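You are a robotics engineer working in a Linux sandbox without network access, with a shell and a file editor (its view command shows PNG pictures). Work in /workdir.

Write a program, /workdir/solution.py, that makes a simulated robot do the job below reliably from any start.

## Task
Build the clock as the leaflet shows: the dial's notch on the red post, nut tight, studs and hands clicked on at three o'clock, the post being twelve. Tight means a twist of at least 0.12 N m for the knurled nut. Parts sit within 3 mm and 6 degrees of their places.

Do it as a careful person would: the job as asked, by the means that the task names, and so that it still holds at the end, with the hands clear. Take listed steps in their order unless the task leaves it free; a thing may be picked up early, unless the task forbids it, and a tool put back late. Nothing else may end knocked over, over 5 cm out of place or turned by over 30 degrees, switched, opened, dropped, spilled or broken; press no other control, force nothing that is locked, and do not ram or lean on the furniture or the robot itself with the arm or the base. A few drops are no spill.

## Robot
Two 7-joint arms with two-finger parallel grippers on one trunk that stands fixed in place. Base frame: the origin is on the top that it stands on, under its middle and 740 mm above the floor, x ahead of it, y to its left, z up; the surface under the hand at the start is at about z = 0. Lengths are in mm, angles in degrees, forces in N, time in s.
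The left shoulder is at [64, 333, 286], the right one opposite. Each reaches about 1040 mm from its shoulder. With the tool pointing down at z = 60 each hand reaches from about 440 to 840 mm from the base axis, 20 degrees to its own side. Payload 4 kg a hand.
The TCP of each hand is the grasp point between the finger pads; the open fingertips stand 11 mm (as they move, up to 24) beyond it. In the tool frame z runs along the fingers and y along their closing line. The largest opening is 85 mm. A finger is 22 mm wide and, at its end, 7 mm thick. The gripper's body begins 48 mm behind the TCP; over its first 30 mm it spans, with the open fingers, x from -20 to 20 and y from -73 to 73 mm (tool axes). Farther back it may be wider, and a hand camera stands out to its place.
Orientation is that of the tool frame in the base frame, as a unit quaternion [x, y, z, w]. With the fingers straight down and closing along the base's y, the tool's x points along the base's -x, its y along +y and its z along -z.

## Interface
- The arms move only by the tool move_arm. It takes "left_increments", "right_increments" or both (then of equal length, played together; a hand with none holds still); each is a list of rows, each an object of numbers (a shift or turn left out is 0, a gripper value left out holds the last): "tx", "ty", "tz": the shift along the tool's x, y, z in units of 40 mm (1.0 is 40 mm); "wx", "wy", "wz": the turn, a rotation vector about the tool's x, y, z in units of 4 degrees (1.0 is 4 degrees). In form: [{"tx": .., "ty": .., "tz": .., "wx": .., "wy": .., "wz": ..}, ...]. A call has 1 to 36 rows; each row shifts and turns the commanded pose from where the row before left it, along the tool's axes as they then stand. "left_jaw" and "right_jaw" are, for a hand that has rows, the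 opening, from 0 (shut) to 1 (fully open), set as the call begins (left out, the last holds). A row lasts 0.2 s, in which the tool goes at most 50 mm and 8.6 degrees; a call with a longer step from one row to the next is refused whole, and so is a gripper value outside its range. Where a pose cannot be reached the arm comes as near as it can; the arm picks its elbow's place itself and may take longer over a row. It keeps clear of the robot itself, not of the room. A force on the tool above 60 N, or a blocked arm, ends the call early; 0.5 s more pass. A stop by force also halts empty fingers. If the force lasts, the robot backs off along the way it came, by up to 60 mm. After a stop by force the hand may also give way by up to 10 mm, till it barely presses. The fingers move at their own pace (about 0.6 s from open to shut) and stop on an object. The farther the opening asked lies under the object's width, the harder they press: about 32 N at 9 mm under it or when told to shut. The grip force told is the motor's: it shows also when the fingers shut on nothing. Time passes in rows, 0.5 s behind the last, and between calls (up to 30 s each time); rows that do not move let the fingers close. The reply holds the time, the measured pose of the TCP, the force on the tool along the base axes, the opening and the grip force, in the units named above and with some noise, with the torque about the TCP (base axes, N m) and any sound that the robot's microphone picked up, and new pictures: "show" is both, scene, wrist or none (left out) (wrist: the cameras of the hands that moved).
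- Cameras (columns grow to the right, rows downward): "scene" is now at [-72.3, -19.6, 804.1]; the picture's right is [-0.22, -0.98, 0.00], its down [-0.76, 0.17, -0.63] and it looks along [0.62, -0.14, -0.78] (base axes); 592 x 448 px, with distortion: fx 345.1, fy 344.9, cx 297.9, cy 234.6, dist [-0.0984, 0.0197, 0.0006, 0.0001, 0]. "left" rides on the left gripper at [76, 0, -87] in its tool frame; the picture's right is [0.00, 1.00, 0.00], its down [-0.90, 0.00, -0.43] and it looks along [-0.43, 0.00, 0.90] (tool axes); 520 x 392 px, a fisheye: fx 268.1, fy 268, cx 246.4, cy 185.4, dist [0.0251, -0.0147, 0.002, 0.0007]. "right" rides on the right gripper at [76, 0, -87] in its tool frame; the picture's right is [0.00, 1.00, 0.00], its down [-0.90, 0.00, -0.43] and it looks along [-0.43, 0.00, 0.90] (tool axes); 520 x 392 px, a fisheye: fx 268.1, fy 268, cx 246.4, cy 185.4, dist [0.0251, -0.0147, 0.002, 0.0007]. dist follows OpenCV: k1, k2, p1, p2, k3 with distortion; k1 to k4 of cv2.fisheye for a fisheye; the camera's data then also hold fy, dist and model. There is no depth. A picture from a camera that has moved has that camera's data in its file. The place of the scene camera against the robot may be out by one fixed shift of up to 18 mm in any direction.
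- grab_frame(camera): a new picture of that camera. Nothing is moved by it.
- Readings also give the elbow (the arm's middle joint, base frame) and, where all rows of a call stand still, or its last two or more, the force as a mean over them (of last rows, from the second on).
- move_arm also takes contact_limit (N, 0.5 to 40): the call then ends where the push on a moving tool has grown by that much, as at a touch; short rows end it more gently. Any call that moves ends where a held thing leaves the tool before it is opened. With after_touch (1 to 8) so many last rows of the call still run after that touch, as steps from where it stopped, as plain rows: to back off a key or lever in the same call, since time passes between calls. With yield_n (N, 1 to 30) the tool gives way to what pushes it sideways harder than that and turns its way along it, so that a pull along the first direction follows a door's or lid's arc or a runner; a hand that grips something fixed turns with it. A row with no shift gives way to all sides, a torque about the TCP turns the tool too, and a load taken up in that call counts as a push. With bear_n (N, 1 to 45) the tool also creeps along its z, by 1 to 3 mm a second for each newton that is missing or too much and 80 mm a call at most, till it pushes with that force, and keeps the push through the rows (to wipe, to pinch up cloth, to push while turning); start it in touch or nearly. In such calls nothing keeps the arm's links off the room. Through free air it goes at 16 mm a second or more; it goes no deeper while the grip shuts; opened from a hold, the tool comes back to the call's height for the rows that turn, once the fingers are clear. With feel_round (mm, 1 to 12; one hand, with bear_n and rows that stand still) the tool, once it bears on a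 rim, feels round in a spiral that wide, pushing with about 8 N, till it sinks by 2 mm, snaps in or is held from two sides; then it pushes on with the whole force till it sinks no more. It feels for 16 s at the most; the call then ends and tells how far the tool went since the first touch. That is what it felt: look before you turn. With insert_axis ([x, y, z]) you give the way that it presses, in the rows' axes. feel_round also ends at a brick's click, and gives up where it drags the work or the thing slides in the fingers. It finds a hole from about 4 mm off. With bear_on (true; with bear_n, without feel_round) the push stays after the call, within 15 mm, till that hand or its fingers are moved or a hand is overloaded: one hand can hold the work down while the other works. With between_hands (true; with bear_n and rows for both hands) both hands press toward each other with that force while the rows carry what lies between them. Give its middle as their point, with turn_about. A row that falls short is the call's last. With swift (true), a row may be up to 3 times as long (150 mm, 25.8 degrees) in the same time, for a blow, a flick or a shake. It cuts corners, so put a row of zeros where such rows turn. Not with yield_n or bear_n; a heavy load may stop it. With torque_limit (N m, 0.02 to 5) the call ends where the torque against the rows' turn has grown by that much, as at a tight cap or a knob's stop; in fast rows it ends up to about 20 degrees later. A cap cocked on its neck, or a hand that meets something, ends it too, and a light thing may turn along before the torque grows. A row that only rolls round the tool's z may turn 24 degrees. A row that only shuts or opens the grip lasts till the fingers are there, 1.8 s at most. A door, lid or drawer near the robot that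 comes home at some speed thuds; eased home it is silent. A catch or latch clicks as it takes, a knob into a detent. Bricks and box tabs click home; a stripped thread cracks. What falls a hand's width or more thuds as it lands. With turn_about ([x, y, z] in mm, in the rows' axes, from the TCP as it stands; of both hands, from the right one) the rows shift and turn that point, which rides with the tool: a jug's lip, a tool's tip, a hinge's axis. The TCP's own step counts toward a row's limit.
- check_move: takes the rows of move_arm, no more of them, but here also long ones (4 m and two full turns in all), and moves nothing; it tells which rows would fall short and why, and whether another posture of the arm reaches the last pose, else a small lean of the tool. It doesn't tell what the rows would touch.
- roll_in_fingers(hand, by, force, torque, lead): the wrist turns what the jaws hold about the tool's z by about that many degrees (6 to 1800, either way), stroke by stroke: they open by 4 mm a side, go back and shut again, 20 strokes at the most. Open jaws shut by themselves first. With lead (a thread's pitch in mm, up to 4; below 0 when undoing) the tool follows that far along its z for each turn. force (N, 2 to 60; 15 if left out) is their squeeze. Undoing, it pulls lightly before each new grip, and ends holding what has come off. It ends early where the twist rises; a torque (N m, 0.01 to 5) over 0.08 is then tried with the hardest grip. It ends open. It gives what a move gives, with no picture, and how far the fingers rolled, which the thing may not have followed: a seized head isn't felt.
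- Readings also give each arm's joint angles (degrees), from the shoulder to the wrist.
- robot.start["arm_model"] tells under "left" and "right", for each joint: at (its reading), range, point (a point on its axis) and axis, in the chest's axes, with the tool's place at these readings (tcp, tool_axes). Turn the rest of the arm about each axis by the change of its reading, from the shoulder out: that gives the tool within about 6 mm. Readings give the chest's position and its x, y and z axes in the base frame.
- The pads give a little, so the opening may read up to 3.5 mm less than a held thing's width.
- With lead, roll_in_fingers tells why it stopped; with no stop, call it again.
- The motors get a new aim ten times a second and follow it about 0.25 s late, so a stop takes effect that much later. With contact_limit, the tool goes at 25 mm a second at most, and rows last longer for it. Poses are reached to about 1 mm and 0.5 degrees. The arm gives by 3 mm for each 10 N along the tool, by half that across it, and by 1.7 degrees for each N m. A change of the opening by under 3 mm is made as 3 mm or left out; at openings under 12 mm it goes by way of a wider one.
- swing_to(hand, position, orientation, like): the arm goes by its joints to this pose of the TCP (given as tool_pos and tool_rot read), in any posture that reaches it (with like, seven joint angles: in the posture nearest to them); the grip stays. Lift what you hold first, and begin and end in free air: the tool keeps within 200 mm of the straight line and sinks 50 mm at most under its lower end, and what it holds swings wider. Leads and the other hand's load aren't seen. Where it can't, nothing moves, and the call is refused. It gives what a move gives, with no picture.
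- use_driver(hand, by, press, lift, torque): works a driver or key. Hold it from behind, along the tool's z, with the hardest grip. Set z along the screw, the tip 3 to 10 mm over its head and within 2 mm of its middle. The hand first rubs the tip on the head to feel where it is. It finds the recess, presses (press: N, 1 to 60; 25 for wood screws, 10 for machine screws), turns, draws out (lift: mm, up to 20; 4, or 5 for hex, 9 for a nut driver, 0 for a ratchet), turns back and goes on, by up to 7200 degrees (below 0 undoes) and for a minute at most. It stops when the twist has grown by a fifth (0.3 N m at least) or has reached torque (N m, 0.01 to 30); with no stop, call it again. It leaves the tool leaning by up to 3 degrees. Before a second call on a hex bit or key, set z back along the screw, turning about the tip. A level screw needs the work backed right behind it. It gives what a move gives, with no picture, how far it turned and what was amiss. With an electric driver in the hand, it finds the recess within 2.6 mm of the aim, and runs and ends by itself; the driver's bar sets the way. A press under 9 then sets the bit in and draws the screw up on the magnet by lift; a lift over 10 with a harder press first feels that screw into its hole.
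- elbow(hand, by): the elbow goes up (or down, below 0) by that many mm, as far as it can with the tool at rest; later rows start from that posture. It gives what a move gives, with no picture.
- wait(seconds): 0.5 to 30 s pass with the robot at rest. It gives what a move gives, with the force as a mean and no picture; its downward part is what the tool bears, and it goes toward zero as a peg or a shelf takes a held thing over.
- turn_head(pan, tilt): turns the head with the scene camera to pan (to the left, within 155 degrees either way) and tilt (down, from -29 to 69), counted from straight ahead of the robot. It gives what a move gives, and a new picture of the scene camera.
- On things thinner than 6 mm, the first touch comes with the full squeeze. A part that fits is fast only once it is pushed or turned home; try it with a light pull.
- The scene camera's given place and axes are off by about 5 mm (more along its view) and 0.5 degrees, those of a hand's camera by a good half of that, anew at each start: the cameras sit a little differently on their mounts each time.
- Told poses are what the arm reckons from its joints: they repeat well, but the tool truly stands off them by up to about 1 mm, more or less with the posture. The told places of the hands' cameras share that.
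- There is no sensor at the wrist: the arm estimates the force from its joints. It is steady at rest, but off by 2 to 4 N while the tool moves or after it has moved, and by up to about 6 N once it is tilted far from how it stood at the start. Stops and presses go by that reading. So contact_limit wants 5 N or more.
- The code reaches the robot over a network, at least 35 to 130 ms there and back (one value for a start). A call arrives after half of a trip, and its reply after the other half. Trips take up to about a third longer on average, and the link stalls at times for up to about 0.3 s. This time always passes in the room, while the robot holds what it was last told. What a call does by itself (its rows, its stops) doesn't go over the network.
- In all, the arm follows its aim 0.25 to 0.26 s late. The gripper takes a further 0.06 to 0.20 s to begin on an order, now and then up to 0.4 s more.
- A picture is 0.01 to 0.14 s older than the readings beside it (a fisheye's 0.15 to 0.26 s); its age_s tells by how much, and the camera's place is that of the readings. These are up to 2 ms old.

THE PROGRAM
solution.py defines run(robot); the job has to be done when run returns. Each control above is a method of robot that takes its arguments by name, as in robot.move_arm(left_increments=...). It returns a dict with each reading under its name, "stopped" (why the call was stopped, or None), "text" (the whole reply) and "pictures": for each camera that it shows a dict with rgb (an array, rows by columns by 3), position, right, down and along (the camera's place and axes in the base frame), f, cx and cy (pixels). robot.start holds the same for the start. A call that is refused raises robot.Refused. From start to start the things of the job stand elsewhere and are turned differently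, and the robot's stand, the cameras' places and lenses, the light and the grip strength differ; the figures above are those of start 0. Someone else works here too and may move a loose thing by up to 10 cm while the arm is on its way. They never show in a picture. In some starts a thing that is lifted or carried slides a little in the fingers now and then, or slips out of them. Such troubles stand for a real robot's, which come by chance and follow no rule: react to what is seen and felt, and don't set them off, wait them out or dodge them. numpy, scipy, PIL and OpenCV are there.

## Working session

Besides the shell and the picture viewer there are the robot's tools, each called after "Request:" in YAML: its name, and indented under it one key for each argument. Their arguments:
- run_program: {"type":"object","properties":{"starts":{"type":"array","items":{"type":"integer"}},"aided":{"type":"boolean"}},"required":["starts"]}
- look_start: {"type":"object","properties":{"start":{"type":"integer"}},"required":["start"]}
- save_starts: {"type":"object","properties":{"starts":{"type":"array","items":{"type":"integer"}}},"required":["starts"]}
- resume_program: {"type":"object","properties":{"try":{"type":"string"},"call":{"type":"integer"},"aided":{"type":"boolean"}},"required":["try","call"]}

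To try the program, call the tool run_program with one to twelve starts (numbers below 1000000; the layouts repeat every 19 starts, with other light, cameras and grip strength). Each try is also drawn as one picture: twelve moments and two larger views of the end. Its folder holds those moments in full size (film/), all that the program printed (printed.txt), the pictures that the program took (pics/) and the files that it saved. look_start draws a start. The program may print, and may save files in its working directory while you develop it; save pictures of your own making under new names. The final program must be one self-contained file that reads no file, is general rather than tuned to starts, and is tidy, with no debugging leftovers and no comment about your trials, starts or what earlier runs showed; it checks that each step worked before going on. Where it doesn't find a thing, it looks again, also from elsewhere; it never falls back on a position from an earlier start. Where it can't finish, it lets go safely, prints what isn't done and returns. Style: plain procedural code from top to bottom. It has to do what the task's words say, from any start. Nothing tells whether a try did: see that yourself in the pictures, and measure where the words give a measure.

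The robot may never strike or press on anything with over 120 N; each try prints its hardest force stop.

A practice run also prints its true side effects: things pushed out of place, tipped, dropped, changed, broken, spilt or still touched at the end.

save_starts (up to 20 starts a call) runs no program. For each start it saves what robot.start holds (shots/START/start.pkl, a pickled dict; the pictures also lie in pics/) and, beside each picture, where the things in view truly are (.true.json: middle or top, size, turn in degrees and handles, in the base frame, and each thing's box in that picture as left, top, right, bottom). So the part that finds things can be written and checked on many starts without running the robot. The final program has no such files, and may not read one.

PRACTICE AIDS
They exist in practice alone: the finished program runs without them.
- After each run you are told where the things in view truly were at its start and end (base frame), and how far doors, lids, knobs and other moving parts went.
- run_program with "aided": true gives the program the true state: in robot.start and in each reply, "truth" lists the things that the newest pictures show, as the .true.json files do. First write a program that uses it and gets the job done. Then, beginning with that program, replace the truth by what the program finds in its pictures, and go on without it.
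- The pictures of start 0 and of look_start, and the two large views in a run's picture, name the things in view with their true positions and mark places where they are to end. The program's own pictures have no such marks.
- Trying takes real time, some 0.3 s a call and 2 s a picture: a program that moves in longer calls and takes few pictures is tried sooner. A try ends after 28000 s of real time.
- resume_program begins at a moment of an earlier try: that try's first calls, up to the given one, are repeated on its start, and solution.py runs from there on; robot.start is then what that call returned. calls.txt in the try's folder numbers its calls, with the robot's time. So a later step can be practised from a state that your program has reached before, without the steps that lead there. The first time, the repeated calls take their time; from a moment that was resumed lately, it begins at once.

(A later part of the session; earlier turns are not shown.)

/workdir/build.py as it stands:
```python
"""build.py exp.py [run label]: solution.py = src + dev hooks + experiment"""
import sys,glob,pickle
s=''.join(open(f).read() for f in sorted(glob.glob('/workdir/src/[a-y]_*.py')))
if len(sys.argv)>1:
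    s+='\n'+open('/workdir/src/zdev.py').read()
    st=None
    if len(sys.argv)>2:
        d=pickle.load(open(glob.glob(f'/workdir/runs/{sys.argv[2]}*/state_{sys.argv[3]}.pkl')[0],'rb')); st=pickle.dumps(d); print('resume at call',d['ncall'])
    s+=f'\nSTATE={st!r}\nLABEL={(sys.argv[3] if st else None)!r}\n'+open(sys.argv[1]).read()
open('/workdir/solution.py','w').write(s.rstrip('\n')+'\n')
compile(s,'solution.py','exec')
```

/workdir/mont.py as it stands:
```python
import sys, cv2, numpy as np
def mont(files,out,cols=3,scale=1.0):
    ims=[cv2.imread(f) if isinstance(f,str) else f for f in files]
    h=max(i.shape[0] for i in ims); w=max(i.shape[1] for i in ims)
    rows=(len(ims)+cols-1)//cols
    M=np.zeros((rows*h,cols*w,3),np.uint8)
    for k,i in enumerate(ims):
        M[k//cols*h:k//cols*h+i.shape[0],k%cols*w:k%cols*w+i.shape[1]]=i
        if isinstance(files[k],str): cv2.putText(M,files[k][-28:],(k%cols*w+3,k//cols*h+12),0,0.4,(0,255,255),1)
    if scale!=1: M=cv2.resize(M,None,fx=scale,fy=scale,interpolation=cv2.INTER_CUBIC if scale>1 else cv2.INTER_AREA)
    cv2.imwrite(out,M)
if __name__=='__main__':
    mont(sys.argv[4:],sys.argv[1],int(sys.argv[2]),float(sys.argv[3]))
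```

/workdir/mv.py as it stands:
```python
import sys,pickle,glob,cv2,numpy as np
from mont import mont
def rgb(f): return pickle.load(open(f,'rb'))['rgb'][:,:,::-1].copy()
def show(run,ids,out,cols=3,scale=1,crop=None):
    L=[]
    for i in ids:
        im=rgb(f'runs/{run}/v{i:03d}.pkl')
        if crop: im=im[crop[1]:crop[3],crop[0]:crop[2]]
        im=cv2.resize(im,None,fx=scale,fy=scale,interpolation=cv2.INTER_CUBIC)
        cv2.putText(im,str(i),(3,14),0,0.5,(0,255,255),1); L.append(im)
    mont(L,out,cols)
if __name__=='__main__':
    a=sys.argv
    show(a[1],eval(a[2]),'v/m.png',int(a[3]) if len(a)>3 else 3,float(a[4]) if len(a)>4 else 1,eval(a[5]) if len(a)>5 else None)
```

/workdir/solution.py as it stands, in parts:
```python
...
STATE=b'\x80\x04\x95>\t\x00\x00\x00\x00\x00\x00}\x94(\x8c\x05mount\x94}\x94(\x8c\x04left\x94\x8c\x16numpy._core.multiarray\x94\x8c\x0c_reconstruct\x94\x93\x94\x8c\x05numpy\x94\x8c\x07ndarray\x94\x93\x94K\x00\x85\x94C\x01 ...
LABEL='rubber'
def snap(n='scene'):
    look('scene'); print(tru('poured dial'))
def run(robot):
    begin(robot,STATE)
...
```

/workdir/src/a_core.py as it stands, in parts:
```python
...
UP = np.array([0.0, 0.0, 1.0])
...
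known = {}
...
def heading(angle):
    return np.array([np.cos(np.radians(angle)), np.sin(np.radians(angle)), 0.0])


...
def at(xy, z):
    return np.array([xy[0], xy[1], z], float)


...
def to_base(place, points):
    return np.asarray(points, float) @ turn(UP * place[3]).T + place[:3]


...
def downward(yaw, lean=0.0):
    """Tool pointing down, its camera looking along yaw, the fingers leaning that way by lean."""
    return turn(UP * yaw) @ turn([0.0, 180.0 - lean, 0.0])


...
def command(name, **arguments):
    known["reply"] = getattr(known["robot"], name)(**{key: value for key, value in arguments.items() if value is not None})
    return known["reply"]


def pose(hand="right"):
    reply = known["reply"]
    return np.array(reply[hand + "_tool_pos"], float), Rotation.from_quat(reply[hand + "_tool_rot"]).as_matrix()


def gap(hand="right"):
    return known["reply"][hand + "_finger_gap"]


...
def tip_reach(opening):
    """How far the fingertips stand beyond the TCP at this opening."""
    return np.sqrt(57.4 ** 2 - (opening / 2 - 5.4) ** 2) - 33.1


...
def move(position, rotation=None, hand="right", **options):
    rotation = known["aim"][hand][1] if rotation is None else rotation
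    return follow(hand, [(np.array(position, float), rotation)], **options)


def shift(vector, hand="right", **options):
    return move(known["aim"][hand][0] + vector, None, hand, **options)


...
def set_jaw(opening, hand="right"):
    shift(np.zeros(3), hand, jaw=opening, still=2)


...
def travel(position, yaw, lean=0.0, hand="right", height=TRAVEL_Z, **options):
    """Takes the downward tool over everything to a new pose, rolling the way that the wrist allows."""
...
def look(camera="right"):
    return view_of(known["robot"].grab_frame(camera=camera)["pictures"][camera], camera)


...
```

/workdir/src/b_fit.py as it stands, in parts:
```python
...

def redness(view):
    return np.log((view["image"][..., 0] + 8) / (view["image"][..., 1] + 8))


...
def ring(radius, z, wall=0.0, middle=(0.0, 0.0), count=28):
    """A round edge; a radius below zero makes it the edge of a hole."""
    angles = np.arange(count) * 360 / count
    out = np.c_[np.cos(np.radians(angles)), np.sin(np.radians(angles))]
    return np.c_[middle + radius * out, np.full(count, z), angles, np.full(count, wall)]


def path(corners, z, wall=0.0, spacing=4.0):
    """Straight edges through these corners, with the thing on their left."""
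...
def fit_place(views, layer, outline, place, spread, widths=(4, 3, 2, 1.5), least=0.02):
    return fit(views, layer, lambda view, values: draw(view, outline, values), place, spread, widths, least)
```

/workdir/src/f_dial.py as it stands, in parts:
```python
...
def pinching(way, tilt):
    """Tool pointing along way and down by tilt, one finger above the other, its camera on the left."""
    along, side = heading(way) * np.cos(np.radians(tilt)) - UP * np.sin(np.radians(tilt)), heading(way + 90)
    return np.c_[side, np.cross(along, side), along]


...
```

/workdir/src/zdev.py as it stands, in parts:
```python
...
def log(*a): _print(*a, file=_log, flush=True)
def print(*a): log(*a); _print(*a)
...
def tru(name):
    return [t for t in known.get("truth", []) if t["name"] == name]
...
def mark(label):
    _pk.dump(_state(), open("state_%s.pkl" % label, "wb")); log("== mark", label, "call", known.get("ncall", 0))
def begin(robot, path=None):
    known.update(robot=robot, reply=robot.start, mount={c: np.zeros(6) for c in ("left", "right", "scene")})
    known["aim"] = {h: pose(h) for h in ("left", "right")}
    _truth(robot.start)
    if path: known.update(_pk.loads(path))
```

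```bash
cd /workdir && cat runs/010_start0/log.txt | grep -v "^\[{" | cut -c1-200; python mv.py 010_start0 "[23,24,25,27,28,29,30,31,32]" 3 1
```

```text
   [63] t89 {right: 20, right_jaw: 0.35} p[681.8, -499.7, 130.1] e[-0.2 -0.7  0.1] F[0.6, -0.2, -1.4] g30.4  
   [64] pic 22 right ['run', '<module>']
[ 745.04 -485.91   36.    189.28] 0.926829268292683
[ 0.21 -0.61  0.77]
   [65] t95 {right: 27} p[706.0, -372.6, 150.1] e[ 0.  -0.2  0.1] F[1.1, 0.1, -0.2] g30.4  
   [66] t98 {right: 10, right_jaw: 0.38} p[708.5, -381.9, 72.9] e[-0.5 -0.7 -0.7] F[1.3, -3.9, 3.7] g33.6  
(np.float64(1.109902703254678), np.float64(0.23544032147818117)) [22.1, 61.3, 10.7, 72.7, 51.0, 57.0, -30.9] [405.2, -196.2, 486.9]
   [67] t100 {right: 9, cl: 8} p[719.2, -410.5, 47.0] e[ 0.2 -0.3 -0.9] F[0.8, -3.7, 3.8] g33.6  
   [68] pic 23 right ['run', '<module>']
   [69] pic 24 scene ['snap', 'run']
== mark rim call 69
   [70] t102 {right: 3, right_jaw: 0.0} p[720.3, -410.0, 52.5] e[1.3 0.2 4.6] F[-0.2, -2.7, 9.7] g20.7  
   [71] pic 25 right ['run', '<module>']
   [72] pic 26 scene ['snap', 'run']
   [73] t105 {right: 12} p[718.9, -409.8, 81.0] e[ 0.1 -0.2 -0.3] F[1.0, -5.4, 3.2] g6.0  
   [74] pic 27 right ['run', '<module>']
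   [75] pic 28 scene ['snap', 'run']
   [76] t107 {right: 8} p[718.7, -409.5, 120.8] e[-0.1  0.1 -0.5] F[1.0, -5.0, 1.6] g6.0  
   [77] pic 29 right ['run', '<module>']
   [78] pic 30 scene ['snap', 'run']
== mark lifted call 78
   [79] t112 {right: 17} p[517.1, -273.8, 140.4] e[-0.2 -0.9  0. ] F[1.1, -4.6, 0.3] g6.0  
   [80] pic 31 right ['run', '<module>']
   [81] pic 32 scene ['snap', 'run']
(np.float64(0.9562604503387475), np.float64(0.0934551772219263)) [66.7, 63.0, 24.1, 129.3, 94.2, 60.8, -101.1] [214.0, 12.9, 475.0]
== mark over call 81
```

View /workdir/v/m.png

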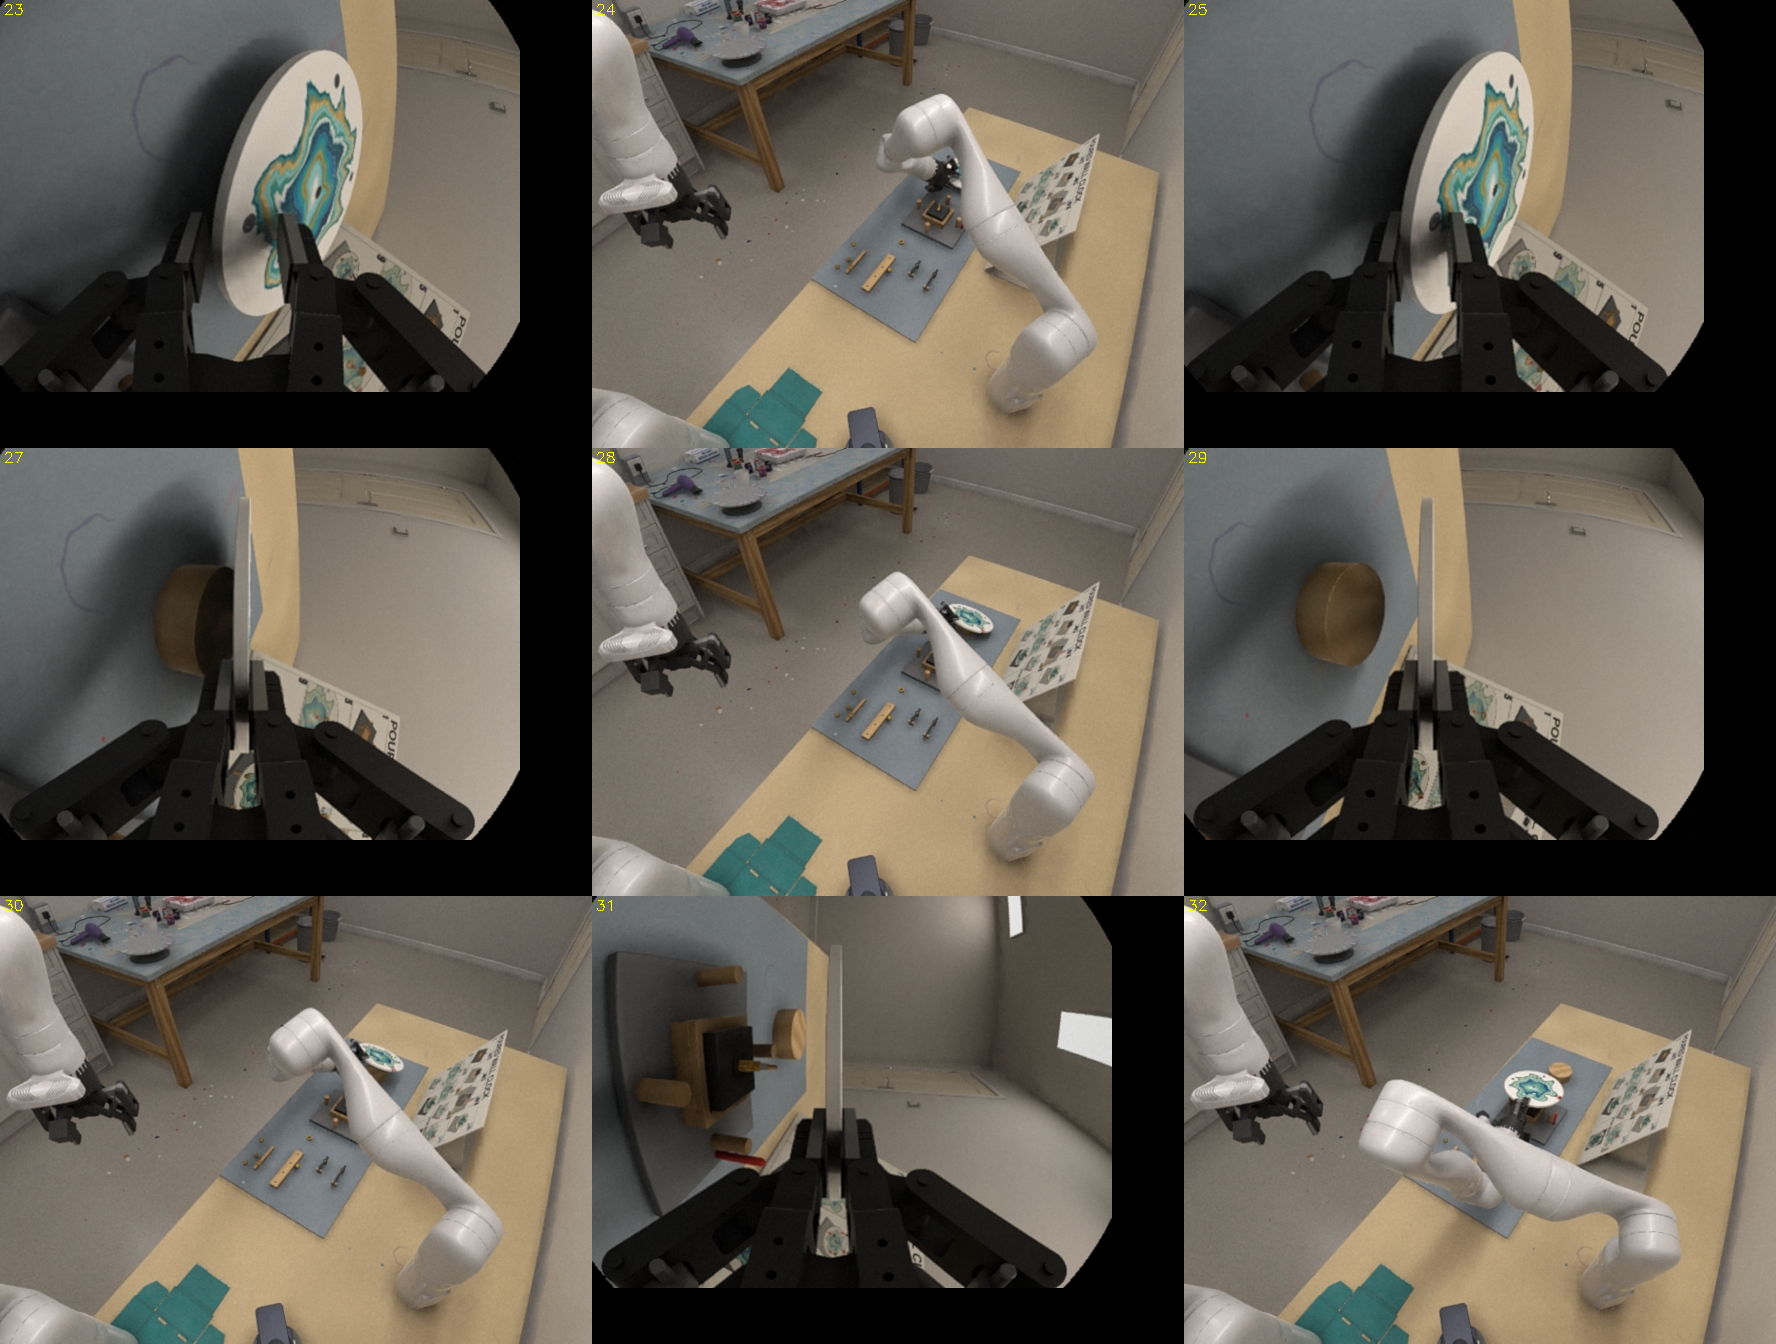

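```bash
cd /workdir && cat > e5.py <<'E'
def snap(n='scene'):
    look('scene'); print([(t['centre'],t['yaw'],t['tilt']) for t in tru('poured dial')],known['reply']['right_ft_torque'])
def run(robot):
    begin(robot,STATE)
    B=known['board']; J=known['jig']; S=known['shaft']; way=known['way2']
    R=pinching(way,8); held=np.array([0,-3,85-20+tip_reach(6)])
    P=lambda z:at(S,z)-R@held+[0.5,1,0]
    move(P(90),R,still=2); look(); snap()
    for z in (78,72,70,68,66):
        r=move(P(z),R,step=1.5,contact_limit=5,still=2); look(); snap()
        if r['stopped']: break
    mark('down')
    set_jaw(12); look(); snap()
    set_jaw(18); look(); snap()
    shift(-heading(way)*35,step=2,still=2,contact_limit=10); look(); snap()
    shift(UP*80); travel(at(J,170),way-90,still=2); look(); snap(); mark('dial')
E
python build.py e5.py 010 over
```

```text
resume at call 81
```

Request:
resume_program:
  try: "010_start0"
  call: 81
  aided: true

```text
start 0: the program ran to its end; ended at 136 s after 31 calls; force stops 0; side effects: none; picture: runs/011_start0/film.png
truly, at the start (base frame, mm): clock jig middle [583.0, -328.0, 38.0], turned 134.0 degrees; clock movement middle [527.0, -117.0, 30.0], turned -41.0 degrees; rubber washer middle [498.0, -69.0, 17.0], turned 134.0 degrees; poured dial middle [744.0, -485.0, 39.0], turned 99.0 degrees; brass washer middle [464.0, -33.0, 17.0], turned 134.0 degrees; knurled nut middle [523.0, -193.0, 10.0], turned 104.0 degrees; hour stud middle [431.0, -137.0, 13.0], turned -152.0 degrees; hour stud middle [543.0, -53.0, 13.0], turned 35.0 degrees; hour stud middle [491.0, -30.0, 13.0], turned 170.0 degrees; hour stud middle [474.0, 3.0, 13.0], turned 62.0 degrees; hour hand middle [417.0, -204.0, 21.0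], turned 134.0 degrees; minute hand middle [371.0, -236.0, 21.0], turned 44.0 degrees; leaflet middle [471.0, -609.0, 133.0], turned 138.0 degrees; clock work board middle [603.0, -309.0, 18.0], turned 134.0 degrees
truly, at the end (base frame, mm): clock jig middle [583.0, -328.0, 38.0], turned 134.0 degrees; clock movement middle [588.0, -324.0, 60.0], turned -46.0 degrees; rubber washer middle [587.0, -323.0, 54.0], turned 134.0 degrees; poured dial middle [587.0, -323.0, 58.0], turned 135.0 degrees; brass washer middle [464.0, -33.0, 17.0], turned 134.0 degrees; knurled nut middle [523.0, -193.0, 10.0], turned 104.0 degrees; hour stud middle [431.0, -137.0, 13.0], turned -152.0 degrees; hour stud middle [543.0, -53.0, 13.0], turned 35.0 degrees; hour stud middle [491.0, -30.0, 13.0], turned 170.0 degrees; hour stud middle [474.0, 3.0, 13.0], turned 62.0 degrees; hour hand middle [417.0, -204.0, 21.0], turned 134.0 degrees; minute hand middle [371.0, -236.0, 21.0], turned 44.0 degrees; clock work board middle [603.0, -309.0, 18.0], turned 134.0 degrees; leaflet middle [471.0, -609.0, 133.0], turned 138.0 degrees
[([587.0, -324.0, 93.0], 134.0, 8)] [0.34, 0.45, 0.66]
[([587.0, -324.0, 81.0], 134.0, 8)] [0.37, 0.43, 0.79]
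[([587.0, -323.0, 75.0], 134.0, 8)] [0.31, 0.38, 0.76]
[([587.0, -323.0, 73.0], 134.0, 8)] [0.29, 0.31, 0.78]
[([587.0, -323.0, 71.0], 134.0, 8)] [0.28, 0.45, 0.74]
[([587.0, -323.0, 69.0], 134.0, 8)] [0.32, 0.49, 0.71]
[([587.0, -323.0, 67.0], 134.0, 8)] [0.26, 0.43, 0.69]
[([587.0, -323.0, 66.0], 134.0, 7)] [0.26, 0.43, 0.68]
[([587.0, -323.0, 58.0], 135.0, 0)] [0.37, 0.31, 0.52]
[([587.0, -323.0, 58.0], 135.0, 0)] [-0.11, -0.04, -0.13]
```

```bash
cd /workdir && cat runs/011_start0/log.txt | grep -v "^\[(\|pic" | cut -c1-200; grep -i "sound\|heard\|click\|thud" runs/011_start0/texts.txt; python mv.py 011_start0 "[33,43,47,49,51,52]" 3 1
```

```text
   [82] t113 {right: 3} p[517.9, -272.6, 105.4] e[ 0.1 -0.7  0. ] F[0.6, -4.4, 1.7] g6.0  
   [85] t116 {right: 11, cl: 5} p[517.9, -272.4, 93.6] e[ 0.1 -0.5  0.2] F[0.8, -4.7, 1.0] g6.0  
   [88] t118 {right: 7, cl: 5} p[517.9, -272.4, 87.5] e[ 0.1 -0.5  0.1] F[0.9, -4.8, 1.3] g6.0  
   [91] t120 {right: 4, cl: 5} p[518.0, -272.5, 85.8] e[ 0.2 -0.6  0.4] F[0.6, -4.8, 1.3] g6.0  
   [94] t121 {right: 4, cl: 5} p[518.0, -272.5, 83.8] e[ 0.2 -0.6  0.4] F[0.8, -5.0, 1.4] g6.0  
   [97] t123 {right: 4, cl: 5} p[517.9, -272.2, 81.6] e[ 0.1 -0.3  0.2] F[0.7, -4.8, 1.7] g6.0  
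== mark down call 99
   [100] t124 {right: 3, right_jaw: 0.14} p[517.9, -272.2, 81.4] e[ 0.1 -0.3  0. ] F[0.8, -4.8, 2.3] g12.0  
   [103] t126 {right: 3, right_jaw: 0.21} p[517.9, -272.3, 81.3] e[ 0.1 -0.4 -0.1] F[0.9, -4.7, 2.3] g17.9  
   [106] t130 {right: 20, cl: 10} p[490.1, -252.5, 80.9] e[ 0.6 -1.3 -0.5] F[1.5, -4.8, 3.0] g17.9  
   [109] t132 {right: 2} p[489.7, -252.8, 161.4] e[ 0.2 -1.6  0. ] F[1.1, -5.3, 3.1] g17.9  
   [110] t136 {right: 15} p[588.2, -325.8, 169.6] e[ 0.3 -0.8 -0.4] F[-0.5, 0.1, 0.7] g17.9  
== mark dial call 112
```

View /workdir/v/m.png

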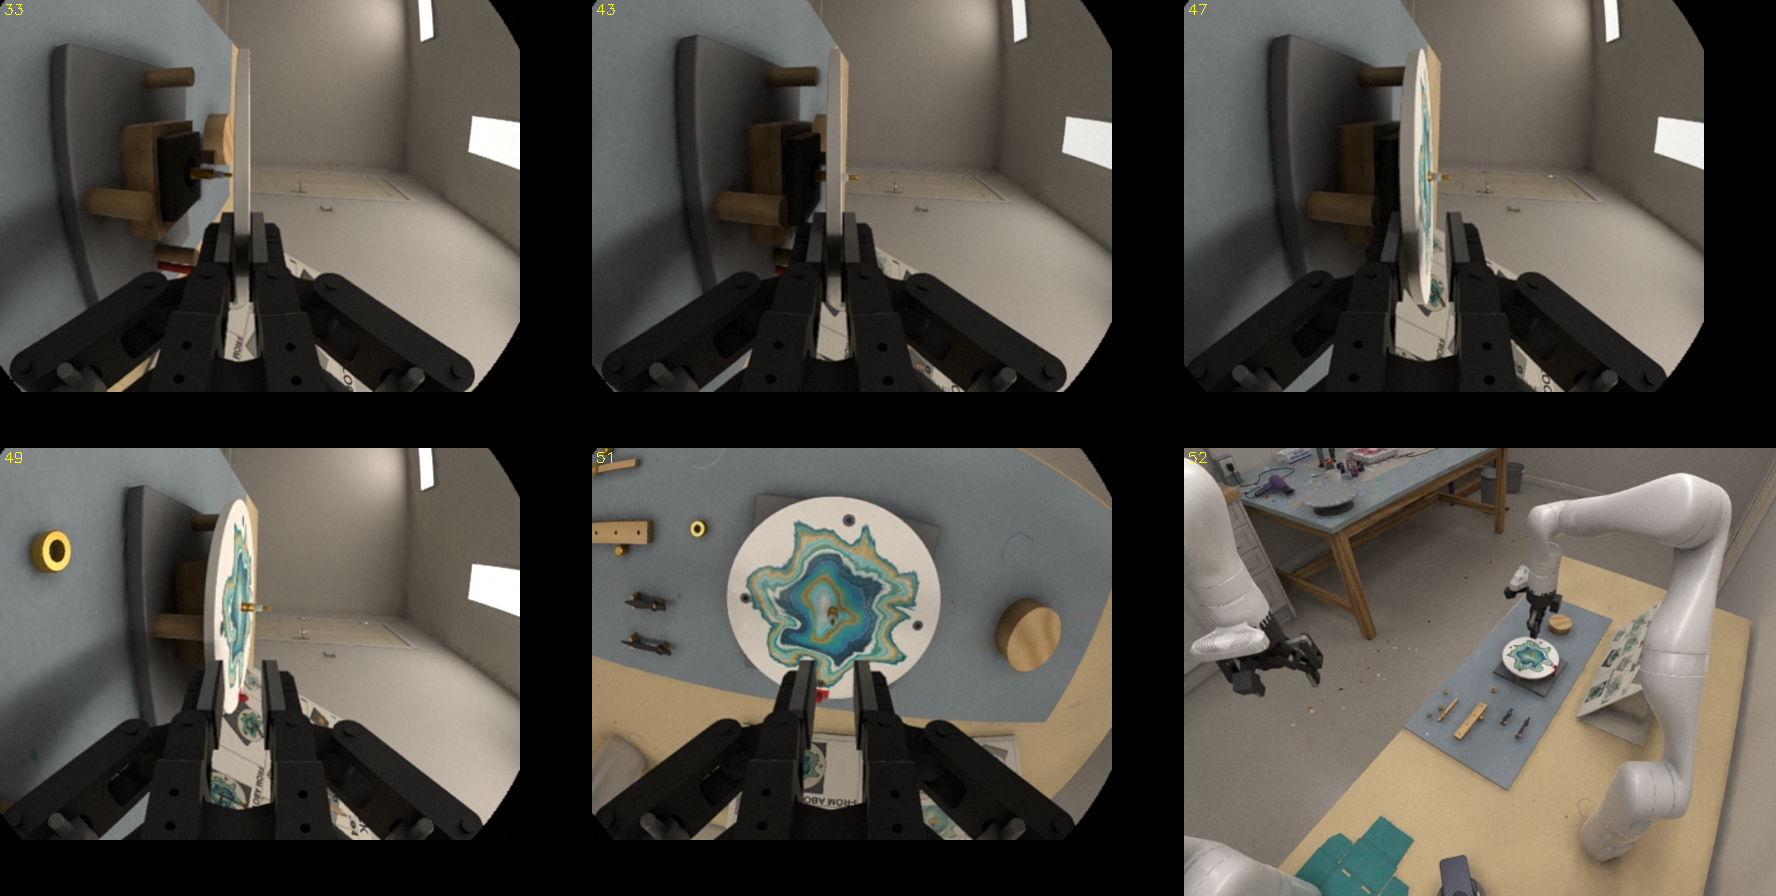

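```bash
cd /workdir && python - <<'E'
s=open('/workdir/src/b_fit.py').read()
s=s.replace('''def redness(''','''def yellowness(view):
    return np.log((view["image"][..., 1] + 8) / (view["image"][..., 2] + 8))


def redness(''')
open('/workdir/src/b_fit.py','w').write(s)
E
cat > e6.py <<'E'
WASHER=ring(8,1.6,1.6); NUT=ring(8,8,8); STUD=ring(6,13,8)
def hand_outline(tip,wide,at_):
    return np.vstack([ring(6,5.5,2,count=24)[[4,5,6,7,8,16,17,18,19,20]],path([(-7,3.2),(-16,3.2),(-16,-3.2),(-7,-3.2)],5.5,2,2),
        path([(7,-3.2),(at_,-wide),(tip,0),(at_,wide),(7,3.2)],5.5,2,3)])
HOUR=hand_outline(45,5.5,24); MINUTE=hand_outline(64,4.2,35)
def show(n): print(n,[(t['centre'],t['yaw'],t['tilt'],t['foot_top_z']) for t in tru(n)])
def meas(p,outline,layer,yaw,jaw,ys=0):
    travel(at(p,75),yaw+90,still=2,jaw=jaw); v=look()
    travel(at(p,75),yaw,still=2,height=70); v2=look()
    p1,q=fit_place([v,v2],layer,outline,p,[5,5,0,ys]); p2,q2=fit_place([v,v2],layer,outline,p1,[5,5,3,ys]); print('meas',p1,round(q,2),p2,round(q2,2)); return p1
def grab(p,yaw,tipz,width,squeeze):
    R=downward(yaw); goal=at(p,tipz+tip_reach(width))
    move(goal+UP*12,R); move(goal,R,contact_limit=10)
    t,Q=pose(); held=(p[:3]-t)@Q
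    set_jaw(max(width-squeeze,0)); 
    shift(UP*40,step=10,still=2); look()
    print('held',held,gap(),known['reply']['right_grip_force']); return held
def said(): print(known['reply']['text'].split('\n')[-1][:600], {k:x for k,x in known['reply'].items() if 'sound' in k})
def run(robot):
    begin(robot,STATE)
    B=known['board']; J=known['jig']; S=known['shaft']
    travel(to_base(B,[250,-10,170]),B[3]+90,still=2,jaw=85); look()
    T={n:tru(n) for n in ('brass washer','knurled nut','hour stud','hour hand','minute hand')}
    yaw=B[3]; R=downward(yaw)
    p=meas(np.r_[T['brass washer'][0]['centre'][:2],16,0],WASHER,yellowness,yaw,26)
    held=grab(p,yaw,14,16,3); goal=at(S,61)-R@held
    travel(goal+UP*30,yaw,still=2); look()
    move(goal+UP*14); move(goal+UP*3,step=1.5,contact_limit=6); print('seat',pose()[0]-goal); look()
    set_jaw(28); shift(UP*50,still=2); look(); show('brass washer'); mark('washer')
    p=meas(np.r_[T['knurled nut'][0]['centre'][:2],6,0],NUT,yellowness,yaw,28)
    held=grab(p,yaw,7.5,16,9); goal=at(S,62.5)-R@held
    travel(goal+UP*30,yaw,still=2); look()
    move(goal+UP*14); move(goal,step=1.5,contact_limit=5); print('seat',pose()[0]-goal); look(); show('knurled nut'); mark('nuton')
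    for i in range(3):
        r=command('roll_in_fingers',hand='right',by=1800,force=20,torque=0.17,lead=0.75); said(); look(); show('knurled nut')
        if r['stopped']: break
    known['aim']['right']=pose(); shift(UP*50,still=2); look(); mark('nut')
    known['T']=T; mark('nut')
E
python build.py e6.py 011 dial
```

```text
resume at call 112
```

Request:
resume_program:
  try: "011_start0"
  call: 112
  aided: true

```text
start 0: the program ran to its end; ended at 354 s after 41 calls; force stops 0; side effects: clock works is still touched; picture: runs/012_start0/film.png
truly, at the start (base frame, mm): clock jig middle [583.0, -328.0, 38.0], turned 134.0 degrees; clock movement middle [527.0, -117.0, 30.0], turned -41.0 degrees; rubber washer middle [498.0, -69.0, 17.0], turned 134.0 degrees; poured dial middle [744.0, -485.0, 39.0], turned 99.0 degrees; brass washer middle [464.0, -33.0, 17.0], turned 134.0 degrees; knurled nut middle [523.0, -193.0, 10.0], turned 104.0 degrees; hour stud middle [431.0, -137.0, 13.0], turned -152.0 degrees; hour stud middle [543.0, -53.0, 13.0], turned 35.0 degrees; hour stud middle [491.0, -30.0, 13.0], turned 170.0 degrees; hour stud middle [474.0, 3.0, 13.0], turned 62.0 degrees; hour hand middle [417.0, -204.0, 21.0], turned 134.0 degrees; minute hand middle [371.0, -236.0, 21.0], turned 44.0 degrees; leaflet middle [471.0, -609.0, 133.0], turned 138.0 degrees; clock work board middle [603.0, -309.0, 18.0], turned 134.0 degrees
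truly, at the end (base frame, mm): clock jig middle [583.0, -328.0, 38.0], turned 134.0 degrees; clock movement middle [587.0, -324.0, 107.0], turned -46.0 degrees; rubber washer middle [587.0, -324.0, 101.0], turned 135.0 degrees; poured dial middle [587.0, -324.0, 105.0], turned 135.0 degrees; knurled nut middle [587.0, -324.0, 115.0], turned -107.0 degrees; hour stud middle [432.0, -137.0, 13.0], turned -152.0 degrees; hour stud middle [543.0, -53.0, 13.0], turned 35.0 degrees; hour stud middle [489.0, -31.0, 11.0], turned -176.0 degrees; hour stud middle [474.0, 3.0, 13.0], turned 62.0 degrees; hour hand middle [417.0, -204.0, 21.0], turned 134.0 degrees; minute hand middle [371.0, -236.0, 21.0], turned 44.0 degrees; clock work board middle [603.0, -309.0, 18.0], turned 134.0 degrees; leaflet middle [471.0, -609.0, 133.0], turned 138.0 degrees
meas [464.54 -33.4   16.     0.  ] 0.75 [464.42 -33.41  15.77   0.  ] 0.79
held [ 0.84  0.26 24.8 ] 12.9 0.0
seat [ 0.55 -0.38  2.8 ]
brass washer []
meas [ 523.28 -192.91    6.      0.  ] 0.25 [ 523.14 -193.11    4.66    0.  ] 0.41
held [-0.78 -0.32 25.4 ] 15.2 23.7
seat [ 1.04 -0.8   8.4 ]
knurled nut [([589.0, -325.0, 75.0], 108.0, 3, [71.0, 80.0])]
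strokes: 6 {}
knurled nut [([587.0, -325.0, 70.0], -29.0, 0, [66.0, 74.0])]
strokes: 7 {}
knurled nut [([587.0, -324.0, 68.0], -108.0, 0, [64.0, 72.0])]
stopped: the grip shut on nothing {}
knurled nut [([588.0, -324.0, 68.0], -107.0, 0, [64.0, 72.0])]
```

```bash
cd /workdir && cat runs/012_start0/log.txt | grep -v "^\[(" | cut -c1-230; grep -v "^left\|^right_\|^chest\|^head\|^right joints" runs/012_start0/texts.txt | grep -v "t: " ; python mv.py 012_start0 "range(54,70)" 6 1.5 "(145,100,345,300)"
```

```text
   [113] t138 {right: 8, right_jaw: 1.0} p[441.5, -114.2, 175.7] e[-0.  -1.  -0.3] F[-0.3, 0.3, 0.3] g85.1  
   [114] pic 53 right ['run', '<module>']
   [115] t140 {right: 7, right_jaw: 0.31} p[463.7, -33.9, 74.7] e[-0.3 -0.9 -0.3] F[0.1, -0.3, -0.3] g25.5  
   [116] pic 54 right ['meas', 'run']
   [117] t143 {right: 14} p[464.2, -33.4, 74.9] e[ 0.2 -0.4 -0.1] F[-1.0, -0.8, 0.1] g25.5  
   [118] pic 55 right ['meas', 'run']
meas [464.54 -33.4   16.     0.  ] 0.75 [464.42 -33.41  15.77   0.  ] 0.79
   [119] t144 {right: 1} p[464.5, -34.4, 50.5] e[-0.  -1.   0.3] F[-1.4, -0.5, 0.8] g25.5  
   [120] t146 {right: 1, cl: 10} p[464.1, -32.7, 40.8] e[-0.4  0.7  2.6] F[-3.3, 0.5, 5.6] g25.5  
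   [121] t147 {right: 3, right_jaw: 0.15} p[464.5, -34.7, 38.0] e[-0.  -1.3 -0.2] F[-1.2, 0.0, 0.9] g12.9  
   [122] t149 {right: 7} p[464.4, -34.0, 78.4] e[-0.1 -0.6  0.2] F[-0.5, -0.4, 0.6] g12.9  
   [123] pic 56 right ['grab', 'run']
held [ 0.84  0.26 24.8 ] 12.9 0.0
   [124] t153 {right: 14} p[589.0, -324.1, 115.2] e[ 1.  -0.2 -0.6] F[-0.3, 0.2, 0.6] g12.9  
   [125] pic 57 right ['run', '<module>']
   [126] t153 {right: 1} p[588.6, -323.9, 99.9] e[0.6 0.  0.1] F[-0.8, -0.6, 1.2] g12.9  
   [127] t156 {right: 8, cl: 6} p[588.5, -324.3, 88.6] e[ 0.5 -0.4 -0.2] F[-0.4, -0.5, 1.4] g12.9  
seat [ 0.55 -0.38  2.8 ]
   [128] pic 58 right ['run', '<module>']
   [129] t157 {right: 3, right_jaw: 0.33} p[588.5, -324.3, 88.5] e[ 0.5 -0.4 -0.3] F[-0.4, -0.5, 1.4] g27.6  
   [130] t158 {right: 4} p[588.5, -324.5, 138.4] e[ 0.5 -0.6 -0.4] F[0.0, 0.9, 1.3] g27.6  
   [131] pic 59 right ['run', '<module>']
brass washer []
== mark washer call 131
   [132] t162 {right: 16, right_jaw: 0.33} p[523.4, -193.8, 74.8] e[ 0.4 -0.8 -0.2] F[1.0, 0.0, 0.3] g27.6  
   [133] pic 60 right ['meas', 'run']
   [134] t166 {right: 14} p[523.7, -193.8, 74.8] e[ 0.7 -0.8 -0.2] F[-0.9, -0.8, 0.1] g27.6  
   [135] pic 61 right ['meas', 'run']
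meas [ 523.28 -192.91    6.      0.  ] 0.25 [ 523.14 -193.11    4.66    0.  ] 0.41
   [136] t167 {right: 1} p[524.0, -193.8, 43.8] e[ 0.7 -0.9  0.1] F[0.3, 0.0, 1.7] g27.6  
   [137] t168 {right: 1, cl: 10} p[523.6, -193.8, 31.4] e[ 0.3 -0.9 -0.3] F[0.2, -0.5, 1.2] g27.6  
   [138] t169 {right: 3, right_jaw: 0.08} p[523.6, -193.8, 31.3] e[ 0.3 -0.9 -0.4] F[0.2, -0.5, 1.2] g15.2  
   [139] t171 {right: 7} p[523.8, -193.3, 71.4] e[ 0.5 -0.4 -0.3] F[0.0, 0.6, 0.0] g15.2  
   [140] pic 62 right ['grab', 'run']
held [-0.78 -0.32 25.4 ] 15.2 23.7
   [141] t174 {right: 11} p[589.4, -326.5, 117.1] e[ 0.7 -1.  -0.8] F[0.2, 0.1, -0.9] g15.2  
   [142] pic 63 right ['run', '<module>']
   [143] t175 {right: 1} p[589.7, -326.4, 100.6] e[ 1.  -0.9 -1.3] F[0.1, 0.6, 0.6] g15.2  
   [144] t177 {right: 10, cl: 5} p[589.7, -326.3, 96.3] e[ 1.  -0.8  8.4] F[0.6, 0.2, 0.5] g15.2 stopped in row 7 (right hand): the force on the tool changed by as much as was asked; the commanded pose now lies on the row's line, 
seat [ 1.04 -0.8   8.4 ]
   [145] pic 64 right ['run', '<module>']
knurled nut [([589.0, -325.0, 75.0], 108.0, 3, [71.0, 80.0])]
== mark nuton call 145
   [146] t237 roll_in_fingers{hand: right, by: 1800, force: 20, torque: 0.17, lead: 0.75} p[587.4, -324.9, 94.2] e[-2.3  1.4 -2.1] F[0.1, 1.0, 0.4] g23.7  {'fingers rolled': 870.0, 'strokes': 6}
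strokes: 6 {}
   [147] pic 65 right ['run', '<module>']
knurled nut [([587.0, -325.0, 70.0], -29.0, 0, [66.0, 74.0])]
   [148] t321 roll_in_fingers{hand: right, by: 1800, force: 20, torque: 0.17, lead: 0.75} p[586.9, -324.6, 93.9] e[-2.8  1.7 -2.4] F[-0.1, 0.6, 0.4] g23.9  {'fingers rolled': 877.0, 'strokes': 7}
strokes: 7 {}
   [149] pic 66 right ['run', '<module>']
knurled nut [([587.0, -324.0, 68.0], -108.0, 0, [64.0, 72.0])]
   [150] t353 roll_in_fingers{hand: right, by: 1800, force: 20, torque: 0.17, lead: 0.75} p[588.1, -324.5, 96.9] e[-1.6  1.8  0.6] F[-0.6, -0.5, 5.0] g5.3 the grip shut on nothing {'fingers rolled': 200.0, 'strokes': 2}
stopped: the grip shut on nothing {}
   [151] pic 67 right ['run', '<module>']
knurled nut [([588.0, -324.0, 68.0], -107.0, 0, [64.0, 72.0])]
   [152] t354 {right: 4} p[587.6, -324.5, 143.5] e[-0.5  0.  -3.4] F[0.3, -1.2, -0.7] g5.3  
   [153] pic 68 right ['run', '<module>']
== mark nut call 153
== mark nut call 153
stopped in row 7 (right hand): the force on the tool changed by as much as was asked; the commanded pose now lies on the row's line, as far along as the tool got
fingers rolled: 870.0
strokes: 6
fingers rolled: 877.0
strokes: 7
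fingers rolled: 200.0
strokes: 2
stopped: the grip shut on nothingTraceback (most recent call last):
  File "/workdir/mv.py", line 14, in <module>
    show(a[1],eval(a[2]),'v/m.png',int(a[3]) if len(a)>3 else 3,float(a[4]) if len(a)>4 else 1,eval(a[5]) if len(a)>5 else None)
    ~~~~^^^^^^^^^^^^^^^^^^^^^^^^^^^^^^^^^^^^^^^^^^^^^^^^^^^^^^^^^^^^^^^^^^^^^^^^^^^^^^^^^^^^^^^^^^^^^^^^^^^^^^^^^^^^^^^^^^^^^^^^
  File "/workdir/mv.py", line 7, in show
    im=rgb(f'runs/{run}/v{i:03d}.pkl')
  File "/workdir/mv.py", line 3, in rgb
    def rgb(f): return pickle.load(open(f,'rb'))['rgb'][:,:,::-1].copy()
                                   ~~~~^^^^^^^^
FileNotFoundError: [Errno 2] No such file or directory: 'runs/012_start0/v069.pkl'
```

View /workdir/v/m.png

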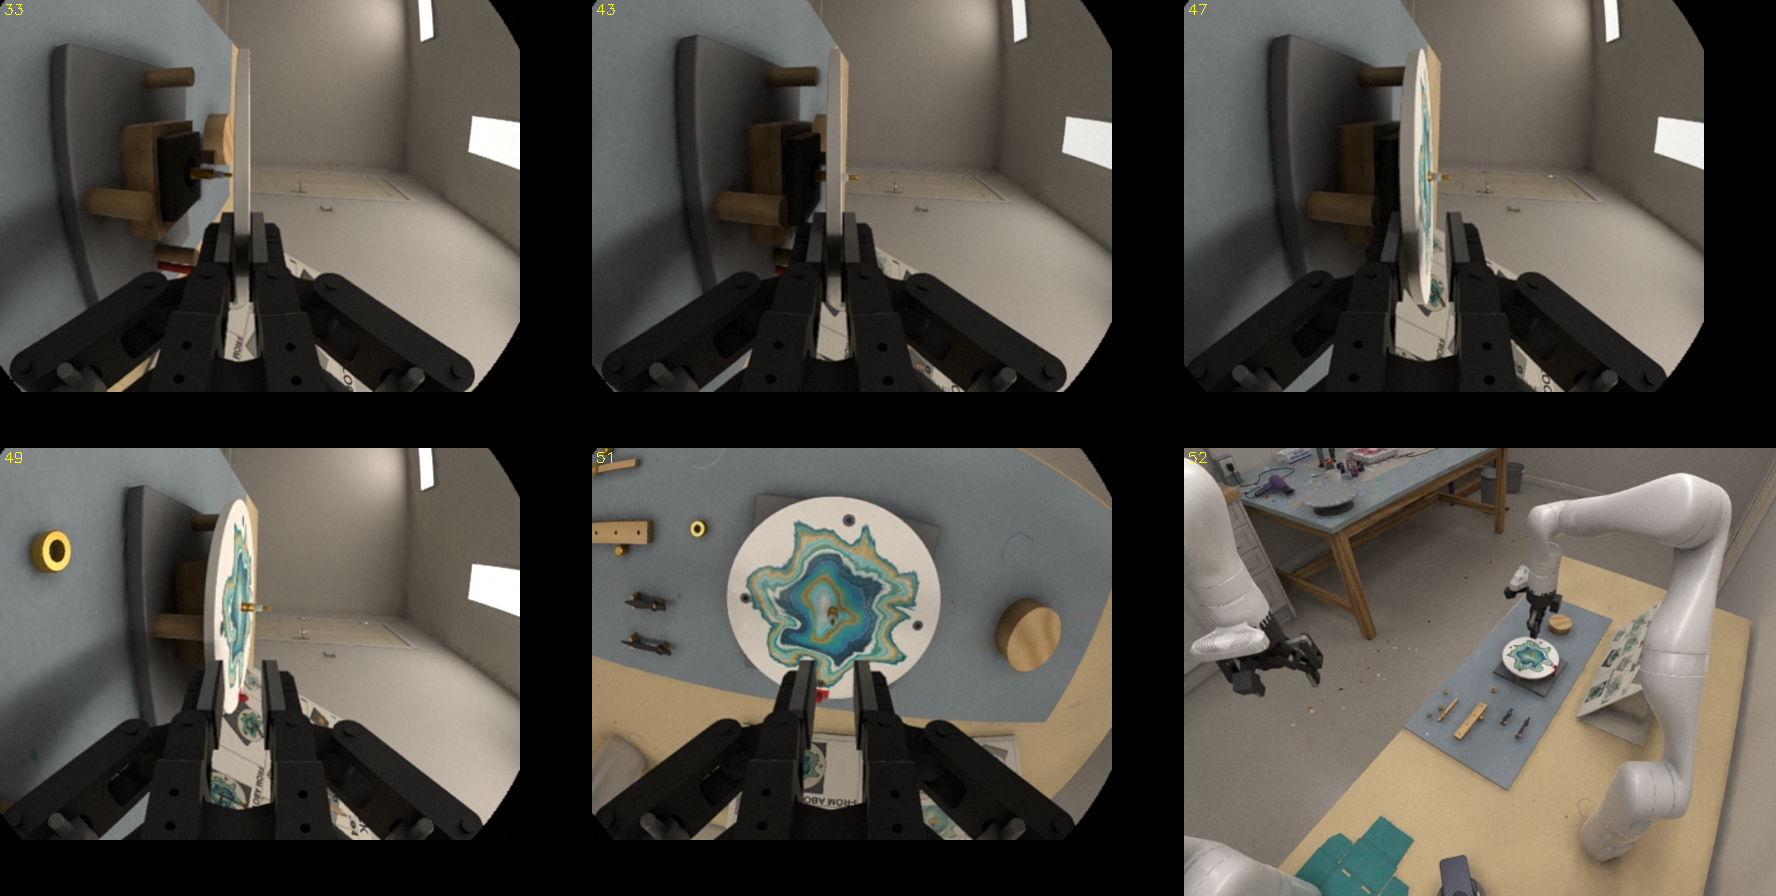

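```bash
cd /workdir && sed -i "s|    for i in ids:|    import os\n    for i in [i for i in ids if os.path.exists(f'runs/{run}/v{i:03d}.pkl')]:|" mv.py && python mv.py 012_start0 "range(54,70)" 5 1.6 "(145,100,345,300)"
```

```text
(no output)
```

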